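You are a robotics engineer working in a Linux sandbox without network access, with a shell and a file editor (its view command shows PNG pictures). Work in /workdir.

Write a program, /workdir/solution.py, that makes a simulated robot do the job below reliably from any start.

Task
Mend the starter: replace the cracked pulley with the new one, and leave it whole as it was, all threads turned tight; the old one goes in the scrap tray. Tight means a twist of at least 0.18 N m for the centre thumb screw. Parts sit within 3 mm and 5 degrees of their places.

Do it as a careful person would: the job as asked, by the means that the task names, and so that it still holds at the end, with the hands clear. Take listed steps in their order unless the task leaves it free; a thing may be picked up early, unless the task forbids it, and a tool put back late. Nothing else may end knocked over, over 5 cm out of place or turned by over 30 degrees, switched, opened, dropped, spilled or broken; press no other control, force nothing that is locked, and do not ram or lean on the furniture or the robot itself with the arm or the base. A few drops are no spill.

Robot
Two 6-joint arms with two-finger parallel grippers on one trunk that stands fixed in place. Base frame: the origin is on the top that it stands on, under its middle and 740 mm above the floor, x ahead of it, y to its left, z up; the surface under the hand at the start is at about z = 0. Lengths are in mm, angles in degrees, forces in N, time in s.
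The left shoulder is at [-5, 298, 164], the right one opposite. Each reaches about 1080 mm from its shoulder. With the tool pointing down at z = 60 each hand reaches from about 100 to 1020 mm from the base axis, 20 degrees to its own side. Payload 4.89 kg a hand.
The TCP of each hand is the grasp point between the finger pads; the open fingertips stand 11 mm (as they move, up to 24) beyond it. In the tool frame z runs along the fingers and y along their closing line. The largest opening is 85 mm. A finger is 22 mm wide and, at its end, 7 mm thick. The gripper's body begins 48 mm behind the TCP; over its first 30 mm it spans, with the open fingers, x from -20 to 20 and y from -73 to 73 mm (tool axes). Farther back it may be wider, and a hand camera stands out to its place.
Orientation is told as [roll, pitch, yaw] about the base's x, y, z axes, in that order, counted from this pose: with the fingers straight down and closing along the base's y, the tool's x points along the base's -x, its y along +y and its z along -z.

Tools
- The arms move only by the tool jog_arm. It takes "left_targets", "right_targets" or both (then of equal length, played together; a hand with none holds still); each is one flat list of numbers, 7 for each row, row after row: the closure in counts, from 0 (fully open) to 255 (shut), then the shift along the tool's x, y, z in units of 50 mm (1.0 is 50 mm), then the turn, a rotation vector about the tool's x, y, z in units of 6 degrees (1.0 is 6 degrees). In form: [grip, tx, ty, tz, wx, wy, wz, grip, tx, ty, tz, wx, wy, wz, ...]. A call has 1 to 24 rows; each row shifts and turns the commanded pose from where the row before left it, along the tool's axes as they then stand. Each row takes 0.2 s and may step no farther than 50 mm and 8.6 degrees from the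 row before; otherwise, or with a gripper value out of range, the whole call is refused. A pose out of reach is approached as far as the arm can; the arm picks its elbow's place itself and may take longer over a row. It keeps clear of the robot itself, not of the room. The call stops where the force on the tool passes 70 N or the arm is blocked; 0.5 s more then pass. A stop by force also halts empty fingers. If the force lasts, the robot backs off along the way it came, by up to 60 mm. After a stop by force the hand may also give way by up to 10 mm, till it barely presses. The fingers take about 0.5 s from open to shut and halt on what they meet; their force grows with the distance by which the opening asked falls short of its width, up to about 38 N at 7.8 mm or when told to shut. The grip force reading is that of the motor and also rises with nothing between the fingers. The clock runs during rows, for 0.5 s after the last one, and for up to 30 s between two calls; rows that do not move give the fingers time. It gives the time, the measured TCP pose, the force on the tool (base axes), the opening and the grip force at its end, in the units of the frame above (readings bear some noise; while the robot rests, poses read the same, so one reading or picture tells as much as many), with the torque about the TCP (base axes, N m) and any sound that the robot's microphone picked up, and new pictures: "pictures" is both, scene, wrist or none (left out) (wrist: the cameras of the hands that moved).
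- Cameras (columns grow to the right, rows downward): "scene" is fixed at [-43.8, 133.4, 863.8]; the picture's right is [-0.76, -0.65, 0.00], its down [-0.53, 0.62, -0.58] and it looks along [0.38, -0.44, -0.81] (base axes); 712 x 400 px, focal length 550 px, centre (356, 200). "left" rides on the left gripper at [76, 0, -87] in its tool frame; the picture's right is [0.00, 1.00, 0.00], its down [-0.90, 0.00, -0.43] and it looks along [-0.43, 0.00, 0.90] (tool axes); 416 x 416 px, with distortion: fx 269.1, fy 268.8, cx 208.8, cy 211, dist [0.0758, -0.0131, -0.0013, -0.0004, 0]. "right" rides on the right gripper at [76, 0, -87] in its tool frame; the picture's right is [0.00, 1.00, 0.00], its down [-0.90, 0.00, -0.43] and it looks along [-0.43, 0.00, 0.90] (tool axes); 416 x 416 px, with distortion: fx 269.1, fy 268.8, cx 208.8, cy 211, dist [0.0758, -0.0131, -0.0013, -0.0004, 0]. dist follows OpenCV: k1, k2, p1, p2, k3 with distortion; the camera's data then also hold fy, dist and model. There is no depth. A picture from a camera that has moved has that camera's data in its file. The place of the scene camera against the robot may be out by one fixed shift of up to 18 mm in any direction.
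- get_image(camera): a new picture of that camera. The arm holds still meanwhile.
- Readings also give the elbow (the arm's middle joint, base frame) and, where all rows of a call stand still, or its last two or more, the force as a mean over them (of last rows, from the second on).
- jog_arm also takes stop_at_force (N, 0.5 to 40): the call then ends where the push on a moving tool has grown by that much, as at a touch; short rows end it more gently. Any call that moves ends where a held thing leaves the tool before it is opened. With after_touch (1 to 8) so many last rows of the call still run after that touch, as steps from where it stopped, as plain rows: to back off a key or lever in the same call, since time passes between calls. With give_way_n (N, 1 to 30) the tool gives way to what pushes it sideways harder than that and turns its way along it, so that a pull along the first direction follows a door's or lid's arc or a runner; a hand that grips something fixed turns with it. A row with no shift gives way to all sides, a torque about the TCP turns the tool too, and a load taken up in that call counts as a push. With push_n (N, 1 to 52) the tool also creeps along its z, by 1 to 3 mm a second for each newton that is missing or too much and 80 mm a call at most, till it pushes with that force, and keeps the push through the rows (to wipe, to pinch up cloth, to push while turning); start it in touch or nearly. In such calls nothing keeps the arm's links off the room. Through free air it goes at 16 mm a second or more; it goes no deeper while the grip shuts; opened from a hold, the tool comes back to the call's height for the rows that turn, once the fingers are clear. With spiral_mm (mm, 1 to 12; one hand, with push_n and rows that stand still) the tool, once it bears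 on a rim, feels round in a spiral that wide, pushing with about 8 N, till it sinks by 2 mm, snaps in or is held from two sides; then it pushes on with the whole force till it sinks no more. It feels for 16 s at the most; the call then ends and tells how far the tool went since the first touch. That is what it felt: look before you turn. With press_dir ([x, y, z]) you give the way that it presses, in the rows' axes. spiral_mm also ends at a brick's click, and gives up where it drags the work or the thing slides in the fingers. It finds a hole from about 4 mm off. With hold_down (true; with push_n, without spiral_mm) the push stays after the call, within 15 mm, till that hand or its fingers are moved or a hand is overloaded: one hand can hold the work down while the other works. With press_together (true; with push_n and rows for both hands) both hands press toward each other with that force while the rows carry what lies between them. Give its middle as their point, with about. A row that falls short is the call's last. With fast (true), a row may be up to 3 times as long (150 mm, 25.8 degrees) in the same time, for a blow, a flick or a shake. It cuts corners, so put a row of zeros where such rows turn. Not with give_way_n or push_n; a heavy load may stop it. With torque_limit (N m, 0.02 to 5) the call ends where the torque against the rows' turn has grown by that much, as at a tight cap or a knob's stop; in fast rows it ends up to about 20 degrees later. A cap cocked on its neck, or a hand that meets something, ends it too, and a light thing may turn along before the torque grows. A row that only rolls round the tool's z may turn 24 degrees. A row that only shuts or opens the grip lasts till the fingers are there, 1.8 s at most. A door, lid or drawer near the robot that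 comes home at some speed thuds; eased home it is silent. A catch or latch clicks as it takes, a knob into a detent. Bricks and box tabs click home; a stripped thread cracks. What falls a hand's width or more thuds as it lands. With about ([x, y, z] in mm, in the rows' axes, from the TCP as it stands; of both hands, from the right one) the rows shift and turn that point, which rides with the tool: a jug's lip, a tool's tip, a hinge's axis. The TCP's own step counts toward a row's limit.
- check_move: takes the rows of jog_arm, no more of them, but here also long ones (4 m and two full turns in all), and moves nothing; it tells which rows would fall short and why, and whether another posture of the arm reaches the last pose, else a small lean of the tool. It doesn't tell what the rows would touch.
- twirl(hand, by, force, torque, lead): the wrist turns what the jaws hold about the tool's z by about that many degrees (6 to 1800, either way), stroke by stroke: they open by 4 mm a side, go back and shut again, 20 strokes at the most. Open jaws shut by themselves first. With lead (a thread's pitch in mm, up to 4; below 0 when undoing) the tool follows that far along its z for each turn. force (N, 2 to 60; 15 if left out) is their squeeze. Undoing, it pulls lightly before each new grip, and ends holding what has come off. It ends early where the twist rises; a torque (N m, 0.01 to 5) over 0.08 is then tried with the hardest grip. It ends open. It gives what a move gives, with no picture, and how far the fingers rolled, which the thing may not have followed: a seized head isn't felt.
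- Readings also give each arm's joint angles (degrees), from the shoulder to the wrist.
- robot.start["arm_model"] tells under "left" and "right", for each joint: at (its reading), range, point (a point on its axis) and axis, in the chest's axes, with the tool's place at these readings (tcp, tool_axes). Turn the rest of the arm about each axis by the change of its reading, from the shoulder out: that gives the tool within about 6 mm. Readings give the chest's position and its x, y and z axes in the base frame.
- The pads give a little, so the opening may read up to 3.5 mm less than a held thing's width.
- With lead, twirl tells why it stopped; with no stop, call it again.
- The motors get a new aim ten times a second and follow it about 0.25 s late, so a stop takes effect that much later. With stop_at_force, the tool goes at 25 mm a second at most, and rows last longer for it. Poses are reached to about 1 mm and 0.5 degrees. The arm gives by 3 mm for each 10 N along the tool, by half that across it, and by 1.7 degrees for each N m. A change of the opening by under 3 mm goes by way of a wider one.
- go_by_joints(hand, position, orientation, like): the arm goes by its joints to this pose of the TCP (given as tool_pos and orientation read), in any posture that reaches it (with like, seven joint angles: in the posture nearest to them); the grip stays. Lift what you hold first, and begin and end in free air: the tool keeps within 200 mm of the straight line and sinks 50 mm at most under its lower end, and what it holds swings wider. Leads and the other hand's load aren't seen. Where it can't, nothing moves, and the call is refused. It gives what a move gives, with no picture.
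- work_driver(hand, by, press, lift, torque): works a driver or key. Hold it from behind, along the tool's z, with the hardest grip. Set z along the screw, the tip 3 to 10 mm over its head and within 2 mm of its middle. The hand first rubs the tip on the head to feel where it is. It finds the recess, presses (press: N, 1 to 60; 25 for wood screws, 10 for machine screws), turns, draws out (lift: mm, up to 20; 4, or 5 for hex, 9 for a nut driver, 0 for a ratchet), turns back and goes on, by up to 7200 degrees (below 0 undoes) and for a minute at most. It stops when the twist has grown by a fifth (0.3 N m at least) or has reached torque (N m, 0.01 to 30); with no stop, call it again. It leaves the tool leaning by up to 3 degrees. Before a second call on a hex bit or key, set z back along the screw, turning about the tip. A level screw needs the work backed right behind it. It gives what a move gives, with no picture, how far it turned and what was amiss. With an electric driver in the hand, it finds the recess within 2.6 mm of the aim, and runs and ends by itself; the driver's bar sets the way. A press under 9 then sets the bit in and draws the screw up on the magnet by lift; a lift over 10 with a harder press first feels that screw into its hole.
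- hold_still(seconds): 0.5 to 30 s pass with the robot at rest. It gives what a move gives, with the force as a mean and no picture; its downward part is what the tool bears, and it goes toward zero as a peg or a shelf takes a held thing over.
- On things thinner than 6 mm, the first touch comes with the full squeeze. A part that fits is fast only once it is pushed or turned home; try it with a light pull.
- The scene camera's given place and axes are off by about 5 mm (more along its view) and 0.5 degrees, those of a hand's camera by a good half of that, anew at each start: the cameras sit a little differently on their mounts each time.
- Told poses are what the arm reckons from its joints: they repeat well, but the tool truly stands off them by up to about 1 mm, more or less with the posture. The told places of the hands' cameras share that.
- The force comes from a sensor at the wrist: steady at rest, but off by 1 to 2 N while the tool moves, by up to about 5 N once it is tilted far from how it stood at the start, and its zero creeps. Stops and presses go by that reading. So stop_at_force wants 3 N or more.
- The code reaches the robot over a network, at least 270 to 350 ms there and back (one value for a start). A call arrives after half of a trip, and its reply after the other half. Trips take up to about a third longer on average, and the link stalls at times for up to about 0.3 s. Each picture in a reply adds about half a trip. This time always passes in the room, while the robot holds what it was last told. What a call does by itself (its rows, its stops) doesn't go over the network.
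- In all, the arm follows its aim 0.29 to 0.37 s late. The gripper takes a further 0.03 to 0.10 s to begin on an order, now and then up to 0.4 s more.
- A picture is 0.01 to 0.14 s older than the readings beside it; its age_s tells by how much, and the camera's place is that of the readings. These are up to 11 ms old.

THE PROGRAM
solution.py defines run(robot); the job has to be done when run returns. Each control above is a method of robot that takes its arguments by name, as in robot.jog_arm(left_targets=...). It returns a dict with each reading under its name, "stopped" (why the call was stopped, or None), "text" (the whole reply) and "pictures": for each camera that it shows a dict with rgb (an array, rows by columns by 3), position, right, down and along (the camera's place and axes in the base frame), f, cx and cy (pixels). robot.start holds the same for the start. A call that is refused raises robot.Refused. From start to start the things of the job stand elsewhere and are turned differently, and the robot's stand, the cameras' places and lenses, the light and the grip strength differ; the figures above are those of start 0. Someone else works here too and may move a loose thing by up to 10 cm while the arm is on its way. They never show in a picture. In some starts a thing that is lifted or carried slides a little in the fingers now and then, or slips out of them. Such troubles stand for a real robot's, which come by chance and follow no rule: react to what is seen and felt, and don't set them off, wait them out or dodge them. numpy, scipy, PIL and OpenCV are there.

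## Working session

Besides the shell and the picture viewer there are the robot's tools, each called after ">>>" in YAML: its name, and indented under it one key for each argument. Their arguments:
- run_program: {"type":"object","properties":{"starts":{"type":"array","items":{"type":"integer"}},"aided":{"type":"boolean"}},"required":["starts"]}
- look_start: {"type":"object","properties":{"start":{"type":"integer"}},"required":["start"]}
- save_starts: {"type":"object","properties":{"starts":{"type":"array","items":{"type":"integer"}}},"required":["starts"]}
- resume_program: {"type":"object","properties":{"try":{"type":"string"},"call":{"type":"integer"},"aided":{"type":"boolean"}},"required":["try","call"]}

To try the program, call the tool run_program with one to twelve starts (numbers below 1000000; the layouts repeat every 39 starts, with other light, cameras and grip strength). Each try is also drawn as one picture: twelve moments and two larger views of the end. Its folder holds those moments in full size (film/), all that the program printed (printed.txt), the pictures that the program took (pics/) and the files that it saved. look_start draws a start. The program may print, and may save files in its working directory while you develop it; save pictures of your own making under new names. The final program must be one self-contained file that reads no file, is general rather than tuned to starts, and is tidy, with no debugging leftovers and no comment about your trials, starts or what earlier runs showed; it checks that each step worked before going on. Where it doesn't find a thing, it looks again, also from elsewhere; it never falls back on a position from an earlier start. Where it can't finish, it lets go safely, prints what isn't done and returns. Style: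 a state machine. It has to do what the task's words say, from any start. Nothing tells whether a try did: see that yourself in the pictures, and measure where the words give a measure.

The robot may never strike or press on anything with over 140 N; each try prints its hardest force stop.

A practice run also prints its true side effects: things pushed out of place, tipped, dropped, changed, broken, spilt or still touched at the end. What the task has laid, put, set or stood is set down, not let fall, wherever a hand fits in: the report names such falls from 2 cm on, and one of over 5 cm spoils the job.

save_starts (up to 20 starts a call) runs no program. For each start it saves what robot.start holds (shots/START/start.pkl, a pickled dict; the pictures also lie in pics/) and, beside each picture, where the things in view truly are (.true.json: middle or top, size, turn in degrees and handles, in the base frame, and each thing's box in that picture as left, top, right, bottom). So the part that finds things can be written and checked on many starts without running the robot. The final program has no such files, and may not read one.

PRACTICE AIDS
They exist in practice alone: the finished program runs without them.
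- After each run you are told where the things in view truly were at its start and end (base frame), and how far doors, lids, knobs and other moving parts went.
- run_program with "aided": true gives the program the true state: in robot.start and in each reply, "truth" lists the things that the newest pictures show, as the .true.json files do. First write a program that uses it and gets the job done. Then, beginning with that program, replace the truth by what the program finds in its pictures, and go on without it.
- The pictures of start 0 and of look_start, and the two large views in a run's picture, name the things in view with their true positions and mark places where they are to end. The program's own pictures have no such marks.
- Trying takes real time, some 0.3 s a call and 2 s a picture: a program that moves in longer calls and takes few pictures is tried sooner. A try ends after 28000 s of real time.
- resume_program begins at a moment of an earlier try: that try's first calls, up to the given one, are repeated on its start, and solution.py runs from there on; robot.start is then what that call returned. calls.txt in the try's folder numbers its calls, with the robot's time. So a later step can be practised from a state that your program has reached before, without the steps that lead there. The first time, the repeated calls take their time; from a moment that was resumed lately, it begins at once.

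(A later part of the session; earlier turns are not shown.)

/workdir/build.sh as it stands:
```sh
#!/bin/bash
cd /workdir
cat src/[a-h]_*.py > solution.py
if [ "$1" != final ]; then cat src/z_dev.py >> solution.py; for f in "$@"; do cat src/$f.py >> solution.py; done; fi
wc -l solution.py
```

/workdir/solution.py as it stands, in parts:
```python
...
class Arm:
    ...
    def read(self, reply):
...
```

```bash
cd /workdir && cat src/g_job.py src/z_dev.py src/y_drop.py src/x_exp.py; cat s.py u.py
```

```text
# ---------------------------------------------------------------- the job

class Repair(Handling):
    """The job as a state machine.  Each state returns the next one, and may be entered again after trouble."""
    TRIES = 6                       # for each state
    PUSH, HARD_PUSH = 7.0, 13.0     # on the screw while turning it, so that the loose housing stays put
    TIGHT, TIGHT_AIM = 0.2, 0.235

    def __init__(self, robot):
        super().__init__(robot)
        self.housing, self.new, self.stand, self.tray = Thing(HOUSING), Thing(NEW_PULLEY), Thing(STAND), Thing(TRAY)
        self.old = Thing(OLD_PULLEY, pose((0, 0, PULLEY_SEAT)), self.housing)
        self.plate = Thing(PLATE, pose((0, 0, PLATE_SEAT)), self.housing)
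        self.screw = Thing(SCREW, pose((0, 0, SCREW_HOME)), self.housing)
        self.pawls = [Thing(PAWL, pin, self.old) for pin in PINS]
        self.pulley_seat = Seat(self.housing, pose((0, 0, PULLEY_SEAT)), 180, 33)
        self.pawl_seats = [Seat(self.new, pin, 360, 10) for pin in PINS]
        self.plate_seat = Seat(self.housing, pose((0, 0, PLATE_SEAT)), 0, 5)
        self.thread_seat = Seat(self.housing, pose((0, 0, THREAD_START)), 0, 6)
        self.stand_seat = Seat(self.stand, pose((0, 0, 8)), 0, 12, play=4, bears=False)
        self.tray_seat = Seat(self.tray, pose((0, 0, 4)), 0, play=20)
        self.wound = 0.0        # how far the screw has been turned in the present direction
        self.tightened = False

    def run(self):
        state, troubles = self.park_right_arm, Counter()
        while state is not None:
            try:
                state = state()
            except Trouble as trouble:
                print(f'{state.__name__}: {trouble}')
                troubles[state] += 1
                if troubles[state] == self.TRIES:
                    self.give_up()
                    return

    def give_up(self):
        """Set down what is held, lift the hands clear and tell what is left to do."""
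        for arm in (self.left, self.right):
            with suppress(Trouble):
                if arm.load is not None:
                    self.place(arm, self.resting_place(arm, arm.load))
            with suppress(Trouble):
                if arm.load is not None:
                    arm.move(raised(arm.aim, -arm.load.position[2] - 3), step=4, stop_at_force=5)
                    self.let_go(arm, arm.load.frame)
                arm.ease()
                arm.open_to(max(arm.opening, min(FULL_OPENING, arm.width + 10)), later=True)
                arm.move(raised(arm.aim, max(0.0, 150 - arm.aim[2])))
        done = {'fitting the new pulley': self.new.base is self.housing,
                'fitting the pawls': all(pawl.base is self.new for pawl in self.pawls),
                'closing the starter and tightening its screw': self.tightened,
                'putting the old pulley in the scrap tray': self.old.base is self.tray}
        print('Not done: ' + '; '.join(step for step in done if not done[step]))

    def resting_place(self, arm, thing):
        return self.stand_seat if thing is self.screw else super().resting_place(arm, thing)

    # ---- getting ready

    def park_right_arm(self):
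        self.park(self.right)
        return self.survey

    def survey(self):
        self.scan(self.left, {self.housing: MAT_TOP, self.new: 0, self.stand: 0})
        self.things += [self.old, self.plate, self.screw, *self.pawls]
        return self.calibrate_left

    def calibrate_left(self):
        self.calibrate(self.left, self.housing)
        return self.undo_screw

    # ---- turning the screw

    def straddle_screw(self):
        """Bring the open fingers round the screw's head.  Returns that stance and the yaws between which it can turn."""
        arm = self.left
        roomy = [(turn, 0) for turn in ANY_WAY for st in arm.ways(grip_frame(self.screw, turn, 0))
                 if all(arm.may_stand(turned(st, angle), self.right) for angle in (-50, -25, 0, 25, 50))]
        st = self.hover_over(arm, self.screw, grips=roomy or [(turn, 0) for turn in ANY_WAY])
        st = stance([*self.screw.position[:2], grip_frame(self.screw, 0, 0)[2, 3] + THREAD_START - self.screw.offset[2, 3]], st[5])
        self.descend(arm, st)
        limits = []
        for sense in (-1, 1):
            sweep = [s for s in (turned(st, sense * a) for a in range(12, 290, 12)) if abs(arm.wrist_at(s)) < WRIST_RANGE]
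            limits.append(st[5] + sense * max(0, 12 * arm.reaches(sweep) - 4))
        if limits[1] - limits[0] < 50:
            self.leave_screw(st)
            raise Trouble('there is no room to turn the screw')
        return st, limits[0], limits[1]

    def leave_screw(self, st):
        arm = self.left
        arm.ease()
        arm.open_to(SCREW.grip.opening, later=True)
        arm.roll(st[5] - arm.aim[5], later=True)
        arm.move(raised(st, HOVER))

    def grip_screw(self, st, yaw, squeeze):
        """Let go of the screw's head, turn the wrist to a yaw and grip the head anew."""
        arm = self.left
        if arm.opening < SCREW.grip.width:
            arm.ease()
            arm.open_to(SCREW.grip.opening, later=True)
        arm.roll(yaw - arm.aim[5], later=True)
        arm.move(stance(st[:3], yaw), later=True)
        arm.open_to(squeeze)
        if abs(arm.width - SCREW.grip.width) > 2.5:
            self.leave_screw(st)
            raise Trouble('the fingers did not close on the screw')

    def turn_screw(self, angle, push=PUSH, **options):
        """Turn the gripped screw (above 0 undoes), pushing on it.  Returns whether the turn ran to its end."""
        yaw = self.left.at[5]
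        whole = self.left.roll(angle, before=2, push_n=push, **options)
        turn = self.left.at[5] - yaw
        self.wound += abs(turn)
        self.screw.offset[2, 3] = np.clip(self.screw.offset[2, 3] + THREAD_PITCH * turn / 360, SCREW_HOME, THREAD_START)
        return whole

    def run_screw_in(self, st, first, last):
        """Turn the screw in, briskly at first, until it begins to bear."""
        arm = self.left
        while self.wound < FULL_TRAVEL + 1200:
            self.grip_screw(st, first, SCREW.grip.squeeze)
            brisk = min(first - last, FULL_TRAVEL - 330 - self.wound)
            if brisk > 10 and not self.turn_screw(-brisk, torque_limit=0.12):
                return
            if arm.aim[5] > last + 10 and not self.turn_screw(last - arm.aim[5], row_angle=7, torque_limit=0.09):
                return
        self.leave_screw(st)
        raise Trouble('the screw does not get tight')

    def pull_screw_tight(self, st, first, last):
        """Turn the screw on by small steps with the hardest grip.  Returns the greatest twist that it took."""
        arm = self.left
        self.grip_screw(st, first, 0)
        zero, twists = arm.twist, [0.0]
        while arm.aim[5] > last + 5 and max(twists) < self.TIGHT_AIM and sum(twist > 0.15 for twist in twists) < 6:
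            self.turn_screw(-5, self.HARD_PUSH, after=4)
            twists.append(arm.twist - np.clip(zero, -0.01, 0.04))
            if len(twists) > 6 and max(twists) < 0.07:
                break
        return max(twists)

    # ---- taking the starter apart

    def undo_screw(self):
        arm = self.left
        st, first, last = self.straddle_screw()
        enough = max(FULL_TRAVEL + 300, self.wound + 100)
        for _ in range(3):
            while self.wound < enough:
                self.grip_screw(st, first, 0 if self.wound == 0 else SCREW.grip.squeeze)
                if self.wound == 0:
                    self.turn_screw(40, self.HARD_PUSH, row_angle=8)
                self.turn_screw(min(last - arm.aim[5], enough - self.wound + 10))
            arm.ease()
            arm.rest()
            self.take_hold(arm, self.screw)
            self.screw.offset[:2, 3] = 0
            arm.move(raised(arm.aim, 3), step=1.5, later=True)
            arm.rest()
            if -arm.force[2] < 1.6:
                arm.move(raised(arm.aim, 12), step=4)
                return self.stow_screw
            arm.move(raised(arm.aim, -3), step=1.5)
            arm.load, self.screw.base, self.screw.offset = None, self.housing, pose((0, 0, THREAD_START))
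            enough += 360
        self.leave_screw(st)
        raise Trouble('the screw does not come out of its thread')

    def stow_screw(self):
        self.transfer(self.left, self.screw, self.stand_seat)
        return self.remove_plate

    def remove_plate(self):
        self.transfer(self.left, self.plate, self.bench_seat(self.plate, self.housing.position, [self.left]))
        return self.read_pulley

    def read_pulley(self):
        """The lugs look alike every third of a turn; the pawls on the old pulley tell which way the shaft's wings lie."""
        for view in self.look_down_on(self.left, self.housing.position, 120, 55):
            if self.recognise(self.left, view, self.housing):
                scores = {}
                for turn in (0, 120, 240):
                    pulley = nudged(self.housing.frame, [0, 0, PULLEY_SEAT, 0, 0, turn])
                    scores[turn] = min(match(view, PAWL, pulley @ pin, 2, 10).quality for pin in PINS)
                turn = max(scores, key=scores.get)
                if scores[turn] > 0.6:
                    self.housing.put(nudged(self.housing.frame, [0, 0, 0, 0, 0, turn]))
                    return self.remove_pulley
        raise Trouble('the pawls on the old pulley are not to be seen')

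    def remove_pulley(self):
        self.transfer(self.left, self.old, self.bench_seat(self.old, self.housing.position, [self.left, self.right]))
        return self.fit_pulley

    # ---- putting it together

    def fit_pulley(self):
        self.transfer(self.left, self.new, self.pulley_seat)
        return self.fit_pawls

    def fit_pawls(self):
        for pawl, seat in zip(self.pawls, self.pawl_seats):
            self.transfer(self.left, pawl, seat)
        return self.fit_plate

    def fit_plate(self):
        self.transfer(self.left, self.plate, self.plate_seat)
        return self.start_screw

    def start_screw(self):
        self.transfer(self.left, self.screw, self.thread_seat)
        self.wound = 0.0
        return self.tighten_screw

    def tighten_screw(self):
        st, last, first = self.straddle_screw()
        twist = 0.0
        while twist < 0.07:
            self.run_screw_in(st, first, last)
            twist = self.pull_screw_tight(st, first, last)
        self.leave_screw(st)
        if twist < self.TIGHT:
            raise Trouble(f'the screw took a twist of only {twist:.2f} N m')
        self.tightened = True
        self.recognise(self.left, self.left.look(), self.screw)
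        return self.park_left_arm

    # ---- clearing up

    def park_left_arm(self):
        self.park(self.left)
        return self.find_tray

    def find_tray(self):
        self.scan(self.right, {self.tray: 0})
        return self.calibrate_right

    def calibrate_right(self):
        self.calibrate(self.right, self.old)
        return self.scrap_pulley

    def scrap_pulley(self):
        self.transfer(self.right, self.old, self.tray_seat)
        self.right.move(raised(self.right.aim, 100))
        print('The starter is mended, and the old pulley is in the scrap tray.')
        return None


def run(robot):
    Repair(robot).run()


# ================= development wrapper (not part of the final program) =================
import pickle, time, traceback
np.set_printoptions(suppress=True, linewidth=200, precision=1)
_L = open('log.txt', 'w')
_S = dict(t=0, n=0, truth=None, job=None)
def _log(*a):
    print('%6.1f' % _S['t'], *a, file=_L, flush=True)
class _Robot:
    def __init__(s, r): s.r = r; s.start = r.start; s.Refused = r.Refused
    def check_move(s, **k):
        x = s.r.check_move(**k); _S['checks'] = _S.get('checks', 0) + 1
        if 'short' in x['text']: _log('      chk', x['text'][:130])
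        return x
    def jog_arm(s, **k):
        x = s.r.jog_arm(**k); _S['t'] = x['t']; h = 'left' if 'left_targets' in k else 'right'
        o = {a: b for a, b in k.items() if not a.endswith('targets') and a != 'pictures'}
        extra = ' | '.join(t for t in x['text'].split('\n') if not t.startswith(('left_', 'right_', 'chest', 't:', 'left joints', 'right joints')))
        _log('    jog', h[0], len(k[h + '_targets']) // 7, o or '', x[h + '_tool_pos'], x[h + '_orientation'], 'F', x[h + '_contact_force'], 'Mz', x[h + '_moment'][2], 'w', x[h + '_width'], x[h + '_gripper_force'], extra[:200])
        return x
    def get_image(s, **k):
        x = s.r.get_image(**k); _S['pic'] = x['pictures'][k['camera']]; _S['truth'] = x.get('truth'); return x
_NAMES = {'housing': 'recoil starter housing', 'pawl': 'starter pawl', 'thumb screw': 'centre thumb screw'}
_MID = {'housing': (0, -10, 0), 'pawl': (7, -1.45, 0)}
def _versus(thing):
    T = [t for t in _S['truth'] or [] if t['name'] == _NAMES.get(thing.part.name, thing.part.name)]
    if not T: return ''
    c = carried_by(thing.frame, _MID.get(thing.part.name, (0, 0, 0))); t = min(T, key=lambda t: gap(t['centre'], c))
    if thing.part is HOUSING: c = carried_by(pose(thing.position, t['yaw']), (0, -10, 0))
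    return 'ERR %s z%.1f yaw %.1f tilt %s' % (c[:2] - t['centre'][:2], thing.position[2] - t['foot_top_z'][0], wrapped(yaw_of(thing.frame) - t['yaw'], thing.part.period) if thing.part.period else 0, t['tilt'])
def _wrap(cls, name, after):
    f = getattr(cls, name); static = isinstance(cls.__dict__[name], staticmethod)
    def g(*a, **k):
        r = f(*a, **k); after(r, *([None] if static else []), *a, **k); return r
    g.__name__ = name; setattr(cls, name, staticmethod(g) if static else g)
def _looked(view, arm):
    _S['n'] += 1; job = _S['job']
    pickle.dump(dict(pic=_S['pic'], truth=_S['truth'], bench=arm.bench, mount=arm.mount, hand=view.hand, width=view.width, held=None if arm.load is None else (arm.load.part.name, arm.load.frame),
                     things=[(t.part.name, t.frame) for t in job.things if t.offset is not None]), open('v%03d.pkl' % _S['n'], 'wb'))
    _log('  look', _S['n'], arm.side, arm.at)
_wrap(Arm, 'look', _looked)
_refine = refine
def refine(*a, **k):
    r = _refine(*a, **k); _S['fit'] = r; _S.setdefault('fits', []).append('%.2f/%.2f' % (r.quality, r.cover)); return r
def _fits():
    f = _S.pop('fits', []); return ' '.join(f[-5:])
_wrap(Handling, 'recognise', lambda r, s, arm, view, th: _log('  rec', th.part.name, r, _fits(), th.position, '%.1f' % yaw_of(th.frame), _versus(th)))
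_wrap(Handling, 'check_load', lambda r, s, arm, view: _log('  load', arm.load.part.name, _fits() and '%.2f' % r, arm.load.offset[:3, 3], 'yaw %.1f tilt %.1f' % (yaw_of(arm.load.offset), tilt_of(arm.load.offset)), _versus(arm.load)))
_wrap(Handling, 'take_hold', lambda r, s, arm, th: _log('  hold', th.part.name, th.offset[:3, 3], 'yaw %.1f' % yaw_of(th.offset)))
_wrap(Handling, 'calibrate', lambda r, s, arm, th: _log('  cal', np.round(arm.mount, 2).tolist(), _fits(), _versus(th)))
_wrap(Handling, 'lower', lambda r, s, arm, st, seat: _log('  lower', r, 'over %.1f' % (arm.at[2] - st[2]), 'miss', (arm.at - st)))
_wrap(Handling, 'bench_seat', lambda r, s, th, *a: _log('  spot', th.part.name, r.offset[:3, 3]))
_wrap(Repair, 'turn_screw', lambda r, s, a, *b, **k: a == -5 and _S.setdefault('tw', []).append(s.left.twist))
_wrap(Repair, 'pull_screw_tight', lambda r, s, *a: _log('  twists %.2f' % r, _S.pop('tw', []), 'wound %.0f' % s.wound))
_wrap(Handling, 'choose_grip', lambda r, s, arm, th, seat, g: _log('  NOTE' if r[1] else '  grip', th.part.name, 'turn', r[0], 'lean', r[1], r[2]))
_wrap(Repair, 'straddle_screw', lambda r, s: _log('  straddle', r))
for _n in [n for n, f in vars(Repair).items() if callable(f) and f.__code__.co_argcount == 1 and n not in ('run', 'straddle_screw', 'leave_screw') and not n.startswith('_')]:
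    def _mk(f, n):
        def g(s):
            _log('STATE', n); t0 = time.process_time()
            try: return f(s)
            except Trouble as e:
                _log('TROUBLE', n, e); raise
            finally:
                _log('  end', n, 'cpu %.1f' % (time.process_time() - t0))
                if n in ('survey', 'find_tray'): pickle.dump((s.room.bare, s.room.height), open('room.pkl', 'wb'))
        g.__name__ = n; return g
    setattr(Repair, _n, _mk(getattr(Repair, _n), _n))
_init = Repair.__init__
def _init2(s, robot): _init(s, robot); _S['job'] = s
Repair.__init__ = _init2
_run = run
def run(robot):
    try: _run(_Robot(robot))
    except Exception:
        _log(traceback.format_exc()); print(traceback.format_exc()[-600:])


# ---- dev: let go of the load somewhere along a route
import random
_rng = random.Random()
_follow = Arm.follow
def _follow2(arm, path):
    want = _S.get('drop')
    if arm.load is None or want is None or not want(arm): return _follow(arm, path)
    u = min(1, max(0, _rng.uniform(*_S.get('span', (-0.2, 1.2)))))
    way = np.array([arm.aim, *path]); run = np.cumsum([0, *np.linalg.norm(np.diff(way[:, :3], axis=0), axis=1) + 1e-3])
    at = lambda d: np.array([np.interp(d, run, c) for c in way.T])
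    d = run[1] * 0.7 + u * (run[-1] - run[1] * 0.7)
    _log('  NOTE induced drop of', arm.load.part.name, 'u %.2f' % u, at(d))
    for st in [*way[1:][run[1:] < d], at(d)]: arm.move(st, later=True); arm.waiting.append(arm.row())
    squeeze = arm.opening; arm.opening = arm.load.part.grip.opening
    ahead = at(min(run[-1], d + _rng.uniform(0, 60)))
    arm.waiting += [arm.row()]; arm.move(ahead, step=30, later=True); arm.rest()
    arm.open_to(squeeze); arm.rest()
    return False
Arm.follow = _follow2


def _truth_of(thing):
    T = [t for t in _S['truth'] or [] if t['name'] == _NAMES.get(thing.part.name, thing.part.name)]
    if thing.part is PAWL:
        other = [p for p in _S['job'].pawls if p is not thing][0]
        T = [t for t in T if gap(t['centre'], carried_by(other.frame, (7, -1.5, 0))) > 4]
    return min(T, key=lambda t: gap(t['centre'], thing.position)) if T else None
def _photograph(job, thing):
    arm = job.left; arm.open_to(FULL_OPENING, later=True); arm.move(raised(arm.aim, 20))
    first = _S['n'] + 1; was = thing.position.copy(); t = None
    for view in islice(job.look_down_on(arm, was, 170, 50), 2): t = _truth_of(thing) or t
    if t is not None:
        thing.put(pose([*t['centre'][:2], t['foot_top_z'][0]]))
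        for view in islice(job.look_down_on(arm, thing.position, 100, 25), 3): pass
    _log('CASE', thing.part.name.replace(' ', '_'), first, _S['n'], *np.round(was), t and {k: t[k] for k in ('centre', 'tilt', 'foot_top_z')})
def _experiment(job):
    for state in (job.park_right_arm, job.survey, job.calibrate_left, job.undo_screw): state()
    steps = [(job.stow_screw, job.screw, 1), (job.remove_plate, job.plate, 1), (job.read_pulley, None, 0), (job.remove_pulley, job.old, 0.35), (job.fit_pulley, job.new, 0.3)]
    steps += [((lambda p=p, s=s: job.transfer(job.left, p, s if job.new.base is job.housing else Seat(job.housing, pose((0, 19, 31)), 360, 10))), p, 1) for p, s in zip(job.pawls, job.pawl_seats)]
    for step, thing, chance in steps:
        _S['drop'] = (lambda arm: True) if _rng.random() < chance else None
        try: step()
        except Dropped:
            _S['drop'] = None; _photograph(job, thing)
            if thing is job.old:
                for view in islice(job.look_down_on(job.left, thing.position, 120, 30), 1):
                    f = discover(view, OLD_PULLEY, thing.position, 60, 0)
                    if f: thing.put(f[0].frame)
        except Trouble as e:
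            _log('TROUBLE', e)
            if job.left.load is not None: return
Repair.run = _experiment
import sys,re,glob
import numpy as np
run=sys.argv[1]
for d in sorted(glob.glob(f'runs/{run}_start*'),key=lambda d:int(d.split('start')[-1])):
    if len(sys.argv)>2 and d.split('start')[-1] not in sys.argv[2:]: continue
    out=[];state='';hold=None;last={};nchk=0;t=0
    for l in open(d+'/log.txt'):
        w=l.split()
        try: t=float(w[0])
        except Exception: out.append('EXC '+l.strip()[:150]); continue
        k=w[1]
        if k=='STATE': state=w[2]
        elif k=='chk': nchk+=1
        elif k=='TROUBLE': out.append('%.0f T:%s'%(t,' '.join(w[2:])))
        elif k=='hold': hold=np.array(re.search(r'\[(.*?)\]',l)[1].split(),float)
        elif k=='load':
            o=np.array(re.search(r'\[(.*?)\]',l)[1].split(),float); q=float(re.search(r' (\d\.\d\d) ',l)[1])
            if hold is not None and np.abs(o-hold).max()>1.3 or q<0.7: out.append('%.0f slide %s q%.2f %s %s'%(t,w[2],q,np.round(o-hold,1),l[l.find('tilt'):].strip()))
            hold=o
        elif k=='rec':
            name=re.search(r'rec (.*?) (True|False)',l)
            if name[2]=='False': out.append('%.0f %s norec %s'%(t,state,name[1]))
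            else:
                p=np.array(re.search(r'\[(.*?)\]',l)[1].split(),float); e=re.search(r'ERR \[(.*?)\] z(\S+) yaw (\S+)',l)
                if e and state[:3]!='cal':
                    er=np.array(e[1].split(),float)
                    if np.abs(er).max()>1.5 or abs(float(e[2]))>1.5 or abs(float(e[3]))>3: out.append('%.0f %s err %s %s'%(t,state,name[1],l[l.find('ERR'):].strip()))
                if name[1] in last and np.linalg.norm(p-last[name[1]])>12 and name[1] in('housing','screw stand','scrap tray'): out.append('%.0f MOVED %s %s'%(t,name[1],p-last[name[1]]))
                last[name[1]]=p
        elif k=='lower' and w[2]=='False': out.append('%.0f %s lower %s'%(t,state,' '.join(w[3:5])))
        elif k=='twists': out.append('%.0f %s'%(t,' '.join(w[2:])))
        elif k=='jog':
            if 'heard' in l: out.append('%.0f %s'%(t,l[l.find('heard'):].strip()[:60]))
            if 'push_n\': 5' in l: out.append('%.0f %s wiggle'%(t,state))
            if 'out of reach' in l or 'blocked' in l or '70 N' in l: out.append('%.0f %s %s'%(t,state,l.strip()[-110:]))
        elif k=='NOTE': out.append('%.0f %s'%(t,' '.join(w[2:])))
    print('==',d.split('_')[-1],'t=%.0f'%t,'chk',nchk,'last',state)
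    prev=None
    for o in out[:int(30)]:
        if o.split(' ',1)[1]!=prev: print('   ',o[:170])
        prev=o.split(' ',1)[1]
"""offline helpers for vNNN.pkl"""
import pickle,time,sys,glob
for f in ('a_head','b_models','c_vision'): exec(open(f'/workdir/src/{f}.py').read())
np.set_printoptions(suppress=True,linewidth=200,precision=2)
PARTS={p.name:p for p in list(globals().values()) if isinstance(p,Part)}
def V(run,n):
    d=pickle.load(open(f'/workdir/runs/{run}/v{n:03d}.pkl','rb'))
    held=None if d['held'] is None else (PARTS[d['held'][0]],d['held'][1])
    v=View(d['pic'],d['bench'],d['mount'],d['hand'],d['width'],held); v.rgb=d['pic']['rgb']; v.truth=d['truth'] or []; v.things=[(PARTS[a],b) for a,b in d['things']]; v.tag=f'{run} {n}'
    return v
def draw(v,items,k=3,crop=None,gamma=1.0):
    rgb=(255*(v.rgb/255.)**gamma).astype(np.uint8)
    im=cv2.resize(rgb[:,:,::-1],None,fx=k,fy=k,interpolation=cv2.INTER_CUBIC)
    for part,fr in items:
        rows=v.showing(part,fr)
        if not len(rows): continue
        px,ac,st=v.edges_near(rows,fr,2); uv=v.project(carried_by(fr,rows[:,:3])); ok=(st>EDGE_STRENGTH)&(np.linalg.norm(px-uv,axis=1)<0.9)
        for p,o in zip(uv,ok): cv2.circle(im,tuple(np.round(((p+.5)*k-.5)*16).astype(int)),18,(0,255,0) if o else (255,0,255),-1,cv2.LINE_AA,4)
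    if crop is not None:
        c,h=crop
        if len(c)==3: c=v.project(np.array(c,float))
        im=cv2.copyMakeBorder(im,600,600,600,600,cv2.BORDER_CONSTANT); x,y=int(np.clip(c[0],0,416)*k)+600,int(np.clip(c[1],0,416)*k)+600; h=int(h*k); im=im[y-h:y+h,x-h:x+h].copy()
    cv2.putText(im,v.tag,(3,12),0,0.4,(0,255,255),1)
    return im
def sheet(ims,cols,out='/workdir/v/a.png'):
    h=max(i.shape[0] for i in ims); w=max(i.shape[1] for i in ims)
    ims=[cv2.copyMakeBorder(i,0,h-i.shape[0],0,w-i.shape[1],cv2.BORDER_CONSTANT) for i in ims]
    while len(ims)%cols: ims.append(ims[0]*0)
    cv2.imwrite(out,np.vstack([np.hstack(ims[i:i+cols]) for i in range(0,len(ims),cols)]))
```

```bash
cd /workdir && ./build.sh final && python -c "import ast;ast.parse(open('solution.py').read())"; python s.py 022; grep -h CASE runs/022_*/log.txt | wc -l
```

```text
1421 solution.py
== start1 t=378 chk 0 last fit_pulley
    149 induced drop of thumb screw u 0.53 [ 357.7 -270.3 98. -0.1 -0.1 35.5]
    155 T:stow_screw the thumb screw slipped out of the fingers
    195 induced drop of friction plate u 0.62 [ 293.7 -272.8 81.4 0.1 -0. 30. ]
    202 T:remove_plate the friction plate slipped out of the fingers
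    298 induced drop of pawl u 0.72 [ 310.1 -284.9 82. 0.1 -0.2 -145.8]
    345 induced drop of pawl u 0.66 [ 323.2 -273.3 81.4 -0. 0.1 -134.9]
== start4 t=524 chk 0 last fit_pulley
    144 induced drop of thumb screw u 0.97 [ 391.5 -185.3 87.3 -0.2 -0.1 32.4]
    151 T:stow_screw the thumb screw slipped out of the fingers
    187 induced drop of friction plate u 0.13 [ 295.9 -356.9 81.3 0.1 0.1 35. ]
    192 T:remove_plate the friction plate slipped out of the fingers
    241 T:read_pulley the pawls on the old pulley are not to be seen
    241 T:the pawls on the old pulley are not to be seen
    245 remove_pulley err cracked pulley ERR [-0.9 -0.3] z0.0 yaw -59.4 tilt 0
    253 induced drop of cracked pulley u 0.52 [ 323.8 -218.8 89.7 -0.1 0.1 77.8]
    260 T:remove_pulley the cracked pulley slipped out of the fingers
    312 fit_pulley wiggle
    320 fit_pulley lower over 12.4
    335 fit_pulley wiggle
    344 fit_pulley lower over 12.3
    358 fit_pulley wiggle
    367 fit_pulley lower over 12.4
    382 fit_pulley wiggle
    390 fit_pulley lower over 12.4
    404 fit_pulley wiggle
    413 fit_pulley lower over 12.4
    427 T:fit_pulley the new pulley does not go into its place from this grip
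== start7 t=393 chk 0 last fit_pulley
    156 induced drop of thumb screw u 0.09 [ 321.5 -305.6 102.8 0.1 0. -172.7]
    162 T:stow_screw the thumb screw slipped out of the fingers
    205 induced drop of friction plate u 0.71 [ 304.7 -209.2 81.2 0. 0. -180.1]
    211 T:remove_plate the friction plate slipped out of the fingers
    311 induced drop of pawl u 0.00 [ 293. -112. 69.9 0. 0. -196.5]
    358 induced drop of pawl u 0.06 [ 261. -105.8 75.1 -0. 0. -196.9]
== start13 t=328 chk 0 last fit_pulley
    143 induced drop of thumb screw u 0.00 [ 315.3 -319.8 100.6 0. -0. -172.3]
    148 T:stow_screw the thumb screw slipped out of the fingers
    190 induced drop of friction plate u 0.00 [ 314.8 -319.9 99.1 -0.1 0. -89.9]
    195 T:remove_plate the friction plate slipped out of the fingers
    251 T:read_pulley the pawls on the old pulley are not to be seen
    251 T:the pawls on the old pulley are not to be seen
    255 remove_pulley err cracked pulley ERR [-0. -0.] z0.0 yaw -59.8 tilt 0
    263 induced drop of cracked pulley u 0.00 [ 315. -320. 99.4 -0. 0. 30.3]
    267 T:remove_pulley the cracked pulley slipped out of the fingers
    309 slide new q0.99 [ 0.4 -0.1  2.6] tilt 0.4 ERR [0.4 0.1] z0.0 yaw -0.3 tilt 0
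    311 fit_pulley lower over 59.9
    317 fit_pulley lower over 60.2
    328 fit_pulley ol passed its limit at 70 N (the readings are from after the stop); the commanded pose is now the measured one
    328 T:fit_pulley the left arm does not get to [ 315. -320. 89.]
    328 T:the left arm does not get to [ 315. -320. 89.]
== start14 t=270 chk 0 last remove_pulley
    147 induced drop of thumb screw u 0.00 [ 315.3 -370.1 100.2 0. -0. 34.8]
    152 T:stow_screw the thumb screw slipped out of the fingers
    186 induced drop of friction plate u 0.00 [ 315.6 -369.7 99.6 -0. 0. 30.3]
    190 T:remove_plate the friction plate slipped out of the fingers
    238 T:read_pulley the pawls on the old pulley are not to be seen
    238 T:the pawls on the old pulley are not to be seen
    243 remove_pulley err cracked pulley ERR [-0.4  0.2] z0.0 yaw -59.8 tilt 0
    255 slide cracked q0.31 [0. 0. 0.] tilt 0.1 ERR [-0.3 -0.1] z0.1 yaw -59.8 tilt 0
    259 remove_pulley lower over 8.8
    264 slide cracked q0.30 [0. 0. 0.] tilt 0.1 ERR [ 0.6 -0.2] z-0.4 yaw -59.8 tilt 0
    268 remove_pulley lower over 8.5
    270 T:remove_pulley the cracked pulley does not go into its place from this grip
    270 T:the cracked pulley does not go into its place from this grip
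== start15 t=379 chk 0 last fit_pulley
    144 induced drop of thumb screw u 0.69 [ 319.8 -241.1 94. -0.1 -0.1 32.1]
    150 T:stow_screw the thumb screw slipped out of the fingers
    188 induced drop of friction plate u 0.77 [ 253.5 -254.5 81.5 0.1 -0.3 -135. ]
    196 T:remove_plate the friction plate slipped out of the fingers
    263 induced drop of new pulley u 0.17 [ 133.7 -178.5 84.9 0.2 0.1 -160.8]
    268 T:fit_pulley the new pulley slipped out of the fingers
    302 induced drop of pawl u 0.53 [ 267.9 -276.3 81.6 -0.1 0.1 -15.9]
    342 induced drop of pawl u 0.54 [ 252.4 -272.4 81.3 0. -0.1 -111.6]
== start18 t=379 chk 0 last fit_pulley
    159 induced drop of thumb screw u 0.00 [ 314.7 -319.6 100.1 0. -0. -171.2]
    164 T:stow_screw the thumb screw slipped out of the fingers
    201 induced drop of friction plate u 0.00 [ 313.9 -319.1 99.4 0. 0.1 -15. ]
    206 T:remove_plate the friction plate slipped out of the fingers
    267 T:read_pulley the pawls on the old pulley are not to be seen
    267 T:the pawls on the old pulley are not to be seen
    272 remove_pulley err cracked pulley ERR [-0.3  1.1] z0.0 yaw -60.0 tilt 0
    281 induced drop of cracked pulley u 1.00 [ 285.1 -150. 83.1 0.1 0.1 30.1]
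    288 T:remove_pulley the cracked pulley slipped out of the fingers
    331 fit_pulley norec housing
    343 fit_pulley err housing ERR [-0.5 -2.1] z3.0 yaw -0.5 tilt 0
    343 MOVED housing [-30.2 166.7   0. ]
    348 slide new q1.00 [-0.3  0.1  1.9] tilt 0.5 ERR [-0.4  0.2] z-0.0 yaw -0.2 tilt 0
    348 fit_pulley err housing ERR [-0.6 -0.1] z3.0 yaw -0.2 tilt 0
    350 fit_pulley lower over 57.3
    354 fit_pulley err housing ERR [-0.7  0.2] z3.0 yaw -0.4 tilt 0
    356 fit_pulley lower over 57.1
    360 fit_pulley err housing ERR [-0.4 -0.5] z3.0 yaw 0.2 tilt 0
    363 fit_pulley lower over 57.7
    367 fit_pulley err housing ERR [-1.   0.3] z3.0 yaw 0.3 tilt 0
    369 fit_pulley lower over 57.7
    377 fit_pulley lower over 69.8
    379 T:fit_pulley the new pulley does not go into its place from this grip
    379 T:the new pulley does not go into its place from this grip
== start19 t=396 chk 0 last fit_pulley
    148 induced drop of thumb screw u 0.37 [ 342.3 -292.3 101.6 0. -0.1 34.3]
    155 T:stow_screw the thumb screw slipped out of the fingers
    191 induced drop of friction plate u 1.00 [ 239.7 -215.3 74.5 0.2 -0.2 30.3]
    199 T:remove_plate the friction plate slipped out of the fingers
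    267 induced drop of new pulley u 1.00 [ 312.4 -355.7 92.4 -0.1 -0.1 -54.3]
    274 T:fit_pulley the new pulley slipped out of the fingers
    310 induced drop of pawl u 1.00 [ 327.8 -365.2 82. 0.1 -0.2 -25.4]
    355 induced drop of pawl u 0.88 [ 333. -325.3 81.9 0. 0. -183.4]
== start21 t=400 chk 0 last fit_pulley
    155 induced drop of thumb screw u 1.00 [ 393.9 -130.4 87. 0.2 -0.2 -171.5]
    162 T:stow_screw the thumb screw slipped out of the fingers
    207 induced drop of friction plate u 0.74 [ 300.3 -206. 81.7 -0.2 0. -164.8]
    214 T:remove_plate the friction plate slipped out of the fingers
    257 T:remove_pulley the cracked pulley slipped out of the fingers
    296 induced drop of new pulley u 0.06 [ 201.6 -117.8 83.4 0.1 -0. 0.4]
    301 T:fit_pulley the new pulley slipped out of the fingers
    329 fit_pulley norec cracked pulley
    329 fit_pulley norec pawl
    332 fit_pulley norec cracked pulley
    332 fit_pulley norec pawl
    337 fit_pulley norec cracked pulley
    337 fit_pulley norec pawl
    341 fit_pulley norec cracked pulley
    341 fit_pulley norec pawl
    346 fit_pulley norec cracked pulley
    346 fit_pulley norec pawl
    361 T:the pawl is not to be seen
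    367 fit_pulley norec cracked pulley
    367 fit_pulley norec pawl
    371 fit_pulley norec cracked pulley
    371 fit_pulley norec pawl
    375 fit_pulley norec cracked pulley
    375 fit_pulley norec pawl
    379 fit_pulley norec cracked pulley
    379 fit_pulley norec pawl
    384 fit_pulley norec cracked pulley
    384 fit_pulley norec pawl
    400 T:the pawl is not to be seen
== start23 t=391 chk 0 last fit_pulley
    156 induced drop of thumb screw u 0.85 [ 389.1 -136.8 144.4 0.1 0. -172.2]
    163 heard: thud
    164 T:stow_screw the thumb screw slipped out of the fingers
    211 induced drop of friction plate u 0.35 [ 307.9 -266.5 81.6 0.1 0. -165.1]
    217 T:remove_plate the friction plate slipped out of the fingers
    279 induced drop of new pulley u 0.98 [ 311.7 -316.5 92.2 0.2 -0.1 29.5]
    285 T:fit_pulley the new pulley slipped out of the fingers
    321 induced drop of pawl u 1.00 [ 331.2 -326. 82. -0. 0.1 -16.1]
    362 induced drop of pawl u 0.00 [ 257.7 -147.9 70.5 0. 0. -14.4]
40
```

```bash
cd /workdir && for d in runs/022_*; do echo $d; grep -h CASE $d/log.txt | cut -c1-170; done; ls runs/022_start14 | head -50
```

```text
runs/022_start1
 181.8 CASE thumb_screw 11 15 379.0 -220.0 51.0 {'centre': [357.0, -220.0, 16.0], 'tilt': 180, 'foot_top_z': [0.0, 31.0]}
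 224.9 CASE friction_plate 17 21 280.0 -216.0 48.0 {'centre': [293.0, -272.0, 10.0], 'tilt': 0, 'foot_top_z': [3.0, 17.0]}
 331.5 CASE pawl 30 34 308.0 -321.0 56.0 {'centre': [285.0, -225.0, 5.0], 'tilt': 0, 'foot_top_z': [0.0, 10.0]}
 377.9 CASE pawl 36 40 326.0 -317.0 55.0 {'centre': [348.0, -292.0, 9.0], 'tilt': 90, 'foot_top_z': [-1.0, 18.0]}
runs/022_start13
 178.7 CASE thumb_screw 11 15 329.0 -289.0 62.0 {'centre': [315.0, -320.0, 56.0], 'tilt': 0, 'foot_top_z': [41.0, 72.0]}
 214.3 CASE friction_plate 17 21 315.0 -320.0 81.0 {'centre': [315.0, -320.0, 47.0], 'tilt': 0, 'foot_top_z': [40.0, 54.0]}
 288.6 CASE cracked_pulley 30 34 314.0 -318.0 82.0 {'centre': [315.0, -321.0, 28.0], 'tilt': 0, 'foot_top_z': [12.0, 44.0]}
runs/022_start14
 173.7 CASE thumb_screw 11 15 336.0 -323.0 63.0 {'centre': [316.0, -370.0, 56.0], 'tilt': 0, 'foot_top_z': [41.0, 72.0]}
 212.4 CASE friction_plate 17 21 317.0 -341.0 82.0 {'centre': [316.0, -370.0, 47.0], 'tilt': 0, 'foot_top_z': [40.0, 54.0]}
runs/022_start15
 172.3 CASE thumb_screw 11 15 335.0 -203.0 49.0 {'centre': [351.0, -225.0, 16.0], 'tilt': 180, 'foot_top_z': [0.0, 31.0]}
 225.1 CASE friction_plate 17 21 250.0 -220.0 47.0 {'centre': [255.0, -256.0, 7.0], 'tilt': 0, 'foot_top_z': [0.0, 14.0]}
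 290.0 CASE new_pulley 27 31 155.0 -209.0 52.0 {'centre': [134.0, -179.0, 16.0], 'tilt': 0, 'foot_top_z': [0.0, 32.0]}
 329.6 CASE pawl 33 37 275.0 -307.0 55.0 {'centre': [252.0, -293.0, 8.0], 'tilt': 180, 'foot_top_z': [3.0, 13.0]}
 378.6 CASE pawl 39 43 255.0 -295.0 55.0 {'centre': [252.0, -293.0, 8.0], 'tilt': 180, 'foot_top_z': [3.0, 13.0]}
runs/022_start18
 187.9 CASE thumb_screw 11 15 332.0 -276.0 62.0 {'centre': [314.0, -320.0, 56.0], 'tilt': 0, 'foot_top_z': [41.0, 72.0]}
 228.8 CASE friction_plate 17 21 314.0 -319.0 74.0 {'centre': [314.0, -319.0, 47.0], 'tilt': 0, 'foot_top_z': [40.0, 54.0]}
 310.7 CASE cracked_pulley 30 34 284.0 -150.0 48.0 {'centre': [284.0, -149.0, 25.0], 'tilt': 0, 'foot_top_z': [9.0, 41.0]}
runs/022_start19
 177.9 CASE thumb_screw 11 15 366.0 -240.0 55.0 {'centre': [296.0, -265.0, 18.0], 'tilt': 167, 'foot_top_z': [-1.0, 37.0]}
 221.9 CASE friction_plate 17 21 240.0 -215.0 47.0 {'centre': [240.0, -215.0, 7.0], 'tilt': 0, 'foot_top_z': [0.0, 14.0]}
 296.9 CASE new_pulley 28 32 313.0 -355.0 56.0 {'centre': [312.0, -356.0, 28.0], 'tilt': 0, 'foot_top_z': [12.0, 44.0]}
 341.3 CASE pawl 34 38 329.0 -358.0 55.0 {'centre': [379.0, -404.0, 9.0], 'tilt': 90, 'foot_top_z': [-1.0, 18.0]}
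 395.5 CASE pawl 40 44 333.0 -325.0 56.0 {'centre': [336.0, -321.0, 30.0], 'tilt': 0, 'foot_top_z': [25.0, 35.0]}
runs/022_start21
 193.3 CASE thumb_screw 11 15 393.0 -131.0 47.0 {'centre': [405.0, -126.0, 27.0], 'tilt': 58, 'foot_top_z': [6.0, 49.0]}
 237.4 CASE friction_plate 17 21 296.0 -171.0 49.0 {'centre': [299.0, -204.0, 7.0], 'tilt': 0, 'foot_top_z': [0.0, 14.0]}
 279.6 CASE cracked_pulley 24 28 314.0 -181.0 55.0 {'centre': [315.0, -321.0, 28.0], 'tilt': 0, 'foot_top_z': [12.0, 44.0]}
 324.1 CASE new_pulley 31 35 214.0 -140.0 50.0 {'centre': [199.0, -119.0, 16.0], 'tilt': 0, 'foot_top_z': [0.0, 32.0]}
runs/022_start23
 196.7 CASE thumb_screw 11 15 390.0 -134.0 72.0 {'centre': [389.0, -137.0, 36.0], 'tilt': 0, 'foot_top_z': [20.0, 51.0]}
 239.1 CASE friction_plate 17 21 301.0 -223.0 54.0 {'centre': [308.0, -255.0, 26.0], 'tilt': 62, 'foot_top_z': [-2.0, 53.0]}
 307.5 CASE new_pulley 27 31 315.0 -319.0 58.0 {'centre': [300.0, -306.0, 52.0], 'tilt': 42, 'foot_top_z': [-3.0, 106.0]}
 349.4 CASE pawl 33 37 334.0 -319.0 56.0 {'centre': [333.0, -324.0, 12.0], 'tilt': 180, 'foot_top_z': [7.0, 17.0]}
 390.7 CASE pawl 39 43 270.0 -196.0 53.0 {'centre': [256.0, -141.0, 29.0], 'tilt': 90, 'foot_top_z': [15.0, 43.0]}
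runs/022_start4
 173.4 CASE thumb_screw 11 15 394.0 -180.0 46.0 {'centre': [397.0, -174.0, 29.0], 'tilt': 64, 'foot_top_z': [10.0, 48.0]}
 214.7 CASE friction_plate 17 21 304.0 -312.0 54.0 {'centre': [296.0, -355.0, 44.0], 'tilt': 18, 'foot_top_z': [27.0, 60.0]}
 282.6 CASE cracked_pulley 29 33 332.0 -179.0 54.0 {'centre': [324.0, -224.0, 22.0], 'tilt': 8, 'foot_top_z': [-3.0, 47.0]}
 480.2 CASE pawl 43 47 313.0 -279.0 55.0 {'centre': [375.0, -279.0, 8.0], 'tilt': 90, 'foot_top_z': [-2.0, 19.0]}
 524.3 CASE pawl 49 53 277.0 -363.0 56.0 {'centre': [269.0, -339.0, 14.0], 'tilt': 124, 'foot_top_z': [3.0, 26.0]}
runs/022_start7
 192.4 CASE thumb_screw 11 15 343.0 -256.0 62.0 {'centre': [421.0, -185.0, 16.0], 'tilt': 180, 'foot_top_z': [0.0, 31.0]}
 241.4 CASE friction_plate 17 21 299.0 -166.0 48.0 {'centre': [303.0, -209.0, 7.0], 'tilt': 0, 'foot_top_z': [0.0, 14.0]}
 345.9 CASE pawl 30 34 298.0 -123.0 49.0 {'centre': [274.0, -119.0, 27.0], 'tilt': 180, 'foot_top_z': [22.0, 32.0]}
 393.4 CASE pawl 36 40 264.0 -142.0 50.0 {'centre': [277.0, -117.0, 27.0], 'tilt': 180, 'foot_top_z': [22.0, 32.0]}
calls.txt
film
film.png
log.txt
pics
printed.txt
room.pkl
solution.py
v001.pkl
v002.pkl
v003.pkl
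v004.pkl
v005.pkl
v006.pkl
v007.pkl
v008.pkl
v009.pkl
v010.pkl
v011.pkl
v012.pkl
v013.pkl
v014.pkl
v015.pkl
v016.pkl
v017.pkl
v018.pkl
v019.pkl
v020.pkl
v021.pkl
v022.pkl
v023.pkl
v024.pkl
v025.pkl
v026.pkl
v027.pkl
v028.pkl
v029.pkl
v030.pkl
```

```bash
cd /workdir && ls runs | sed 's/_start.*//' | uniq -c | tr '\n' ' '; echo; grep -l "left the tool" runs/*/log.txt runs/*/printed.txt runs/*/calls.txt 2>/dev/null | tr '\n' ' '; echo; grep -n -B7 -A3 "slipped" runs/022_start21/log.txt | sed -n '24,36p' | cut -c1-230
```

```text
      1 002       1 005       1 006       1 007       1 008       1 009       1 010       1 011       1 012       1 013       1 014       1 015       1 016      12 017       2 018      12 019       1 020       8 021      10 022 
runs/018_start3/log.txt runs/019_start6/log.txt runs/022_start21/log.txt 
--
126- 245.1   rec cracked pulley True 0.88/0.82 [ 314.9 -321.1   12. ] -89.9 ERR [-0.1 -0.1] z0.0 yaw 0.1 tilt 0
127- 247.1     jog l 2  [314.8, -321.1, 77.1] [0.0, 0.0, 0.4] F [-0.2, 0.1, 0.7] Mz 0.01 w 72.5 0.0 
128- 249.7     jog l 8 {'stop_at_force': 7} [314.5, -321.0, 46.9] [0.0, 0.0, 0.4] F [-0.2, 0.1, 1.0] Mz 0.02 w 72.5 0.1 
129- 251.7     jog l 4  [314.5, -320.9, 47.2] [0.0, 0.0, -0.1] F [-0.6, 0.8, 0.5] Mz 0.01 w 56.8 32.2 
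130- 251.7   hold cracked pulley [  0.4   0.  -35.2] yaw -89.8
131- 253.6     jog l 4 {'stop_at_force': 10} [314.7, -321.0, 58.7] [0.0, 0.0, -0.1] F [0.2, 0.8, -1.4] Mz 0.0 w 56.8 31.7 
132- 256.6     jog l 11  [313.1, -180.6, 90.2] [-0.5, -0.1, 0.0] F [-0.3, -0.8, -0.1] Mz 0.03 w 49.3 0.0 stopped in row 7 (left hand): the held thing left the tool; the commanded pose is now the measured one
133: 256.6 TROUBLE remove_pulley the cracked pulley slipped out of the fingers
134- 256.6   end remove_pulley cpu 0.2
135- 258.4     jog l 3  [312.5, -183.1, 109.9] [-0.5, -0.1, -0.1] F [-0.3, 0.2, -0.6] Mz 0.01 w 85.3 0.1 
136- 260.7     jog l 5  [363.7, -182.7, 169.7] [-0.1, 0.0, -0.1] F [-0.6, -0.1, -0.2] Mz 0.0 w 85.3 0.0 
--
```

```bash
cd /workdir; cat dry.py | head -60
```

```text
"""dry run of the first states with a stub robot, for syntax and routing"""
import pickle,sys,os,time
os.makedirs('/tmp/dry',exist_ok=True); os.chdir('/tmp/dry')
src=open('/workdir/solution.py').read().split('# ================= development')[0]
exec(src)
np.set_printoptions(suppress=True,precision=1,linewidth=200)
class R:
    class Refused(Exception): pass
    def check_move(s,**k): return {'text':'ok'}
for s in (0,1,2):
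    r=R(); r.start=pickle.load(open(f'/workdir/shots/{s}/start.pkl','rb'))
    j=Repair(r); a=j.right; t=time.time()
    g=stance([*(a.base+520*heading(-150))[:2],HIGH],a.at[5]-150-a.bearing(a.at))
    p=j.route(a,g); print(s,time.time()-t,np.array(p)[:,[0,1,2,5]].tolist().__len__())
    a.aim=a.at=g
    for pt,yaw in LOOKOUTS['right']:
        for st in a.ways(pose([*pt,HIGH],yaw)):
            p=j.route(a,st); print('  ',pt,st[5],'wrist %.0f'%a.wrist_at(st),p and len(p))
```

```bash
cd /workdir && for r in 018_start3 019_start6; do echo == $r; grep -n -B6 -A6 "left the tool" runs/$r/log.txt | cut -c1-250; tail -30 runs/$r/printed.txt | cut -c1-200 | head -30; done; grep -c . runs/021_start0/log.txt; python s.py 021 | grep -E "==|slide"
```

```text
== 018_start3
341- 302.5   look 49 left [ 245.7 -264.2  149.6   -0.2    0.1 -146.1]
342- 302.5   rec screw stand True 1.00/1.00 [ 295.  -230.1    0. ] -89.9 ERR [-0.  -0.1] z0.0 yaw 0.1 tilt 0
343- 305.2     jog l 4  [292.5, -232.6, 77.2] [-0.2, 0.0, -146.1] F [-0.4, -1.0, 0.5] Mz -0.01 w 25.5 23.9 
344- 305.2   look 50 left [ 292.9 -232.6   76.9   -0.2    0.1 -146.1]
345- 305.2   load thumb screw 0.48/0.39 [ -3.9  -0.2 -45.1] yaw 176.3 tilt 0.3 ERR [4.  1.9] z4.8 yaw 0.0 tilt 1
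346- 305.2   rec screw stand False 0.86/0.10 [ 295.  -230.1    0. ] -89.9 ERR [-0.  -0.1] z0.0 yaw 0.1 tilt 0
347: 307.9     jog l 5  [245.1, -263.7, 150.4] [-0.1, 0.2, -146.1] F [-0.3, -1.1, 0.6] Mz -0.04 w 18.5 0.0 heard: thud | stopped in row 5 (left hand): the held thing left the tool; the commanded pose is now the measured one
348- 307.9 TROUBLE stow_screw the thumb screw slipped out of the fingers
349- 307.9   end stow_screw cpu 0.2
calibrate_left: the pictures of the housing do not agree
stow_screw: the thumb screw does not go into its place
stow_screw: the thumb screw does not go into its place
stow_screw: the thumb screw does not go into its place
stow_screw: the thumb screw slipped out of the fingers
not done
== 019_start6
88- 171.9   rec friction plate True  [ 319.8 -367.3   40. ] 38.2 ERR [0.8 0.7] z0.0 yaw 0.0 tilt 0
89- 173.9     jog l 2  [319.9, -367.2, 96.1] [-0.3, 0.1, 173.3] F [-0.1, 0.1, -0.2] Mz 0.02 w 64.4 0.1 
90- 176.3     jog l 7 {'stop_at_force': 7} [320.1, -367.6, 66.6] [-0.3, 0.1, 173.3] F [0.7, 0.2, 0.0] Mz 0.03 w 64.4 0.1 
91- 178.3     jog l 4  [320.1, -367.5, 67.0] [0.1, -0.1, 173.3] F [0.6, -0.4, -0.3] Mz 0.01 w 48.4 20.9 
92- 178.3   hold friction plate [  0.3   0.  -27. ] yaw -135.1
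93- 180.2     jog l 4 {'stop_at_force': 10} [319.9, -367.2, 78.4] [0.1, -0.1, 173.3] F [0.8, -0.1, -1.3] Mz -0.01 w 48.4 20.8 
94: 183.9     jog l 9  [330.3, -234.9, 75.6] [0.3, 0.0, 179.8] F [0.4, 0.1, 0.0] Mz 0.02 w 43.3 0.1 stopped in row 9 (left hand): the held thing left the tool; the commanded pose is now the measured one
95- 183.9 TROUBLE remove_plate the friction plate slipped out of the fingers
96- 183.9   end remove_plate cpu 0.2
97- 183.9 STATE remove_plate
98- 183.9   spot friction plate [ 170. -205.    0.]
99- 187.0     jog l 4  [329.7, -234.6, 119.8] [0.3, 0.0, 179.8] F [0.4, 0.5, -1.1] Mz 0.0 w 64.4 0.1 
100- 187.0   look 14 left [ 330.2 -234.7  119.8    0.4   -0.  -180.2]
remove_plate: the friction plate slipped out of the fingers
remove_plate: the friction plate does not stay where it was seen
remove_plate: the friction plate does not stay where it was seen
remove_plate: the friction plate does not stay where it was seen
not done
503
== start0 t=691 chk 0 last give_up
    184 slide friction q0.63 [0.4 0.1 0. ] tilt 0.3 ERR [-0.1  1. ] z-0.1 yaw 0.0 tilt 0
    530 slide cracked q0.64 [ 0.8 -0.1  0.9] tilt 0.0 ERR [-0.9  1.4] z0.8 yaw 0.2 tilt 0
== start1 t=762 chk 0 last give_up
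    179 slide friction q0.68 [ 0.7 -0.1 -0.6] tilt 0.1 ERR [1.3 0.6] z-0.6 yaw 0.0 tilt 1
    584 slide cracked q0.69 [0.  0.1 1.2] tilt 0.2 ERR [0.1 1.2] z1.5 yaw 0.0 tilt 0
== start2 t=841 chk 7 last give_up
    631 slide cracked q0.75 [-1.4  0.   0.2] tilt 0.3 ERR [-0.4 -1. ] z0.6 yaw 0.4 tilt 0
== start5 t=688 chk 0 last give_up
    514 slide cracked q0.62 [0.6 0.2 0.9] tilt 0.7 ERR [0.4 1.2] z1.4 yaw -0.2 tilt 0
    518 slide cracked q0.60 [ 0.4  0.  -0.5] tilt 0.9 ERR [ 0.  -0.1] z0.2 yaw -0.3 tilt 0
== start9 t=848 chk 7 last give_up
    207 slide friction q0.69 [ 0.4 -0.2 -0.1] tilt 0.1 ERR [-1.4 -0.5] z-0.4 yaw 0.0 tilt 0
== start10 t=787 chk 9 last give_up
== start16 t=482 chk 0 last give_up
    173 slide friction q0.51 [ 0.8  0.2 -0.9] tilt 0.8 ERR [1.4 0.5] z-0.0 yaw 0.0 tilt 1
== start20 t=719 chk 0 last give_up
    188 slide friction q0.60 [ 1.   0.3 -0.5] tilt 0.4 ERR [-0.2 -0.9] z-0.5 yaw 0.0 tilt 1
    538 slide cracked q0.66 [-0.5  0.1  0.5] tilt 0.3 ERR [ 1.1 -0.2] z0.5 yaw -0.3 tilt 0
    542 slide cracked q0.69 [-0.2  0.1  0.2] tilt 0.2 ERR [1.6 0.2] z1.3 yaw -0.2 tilt 0
```

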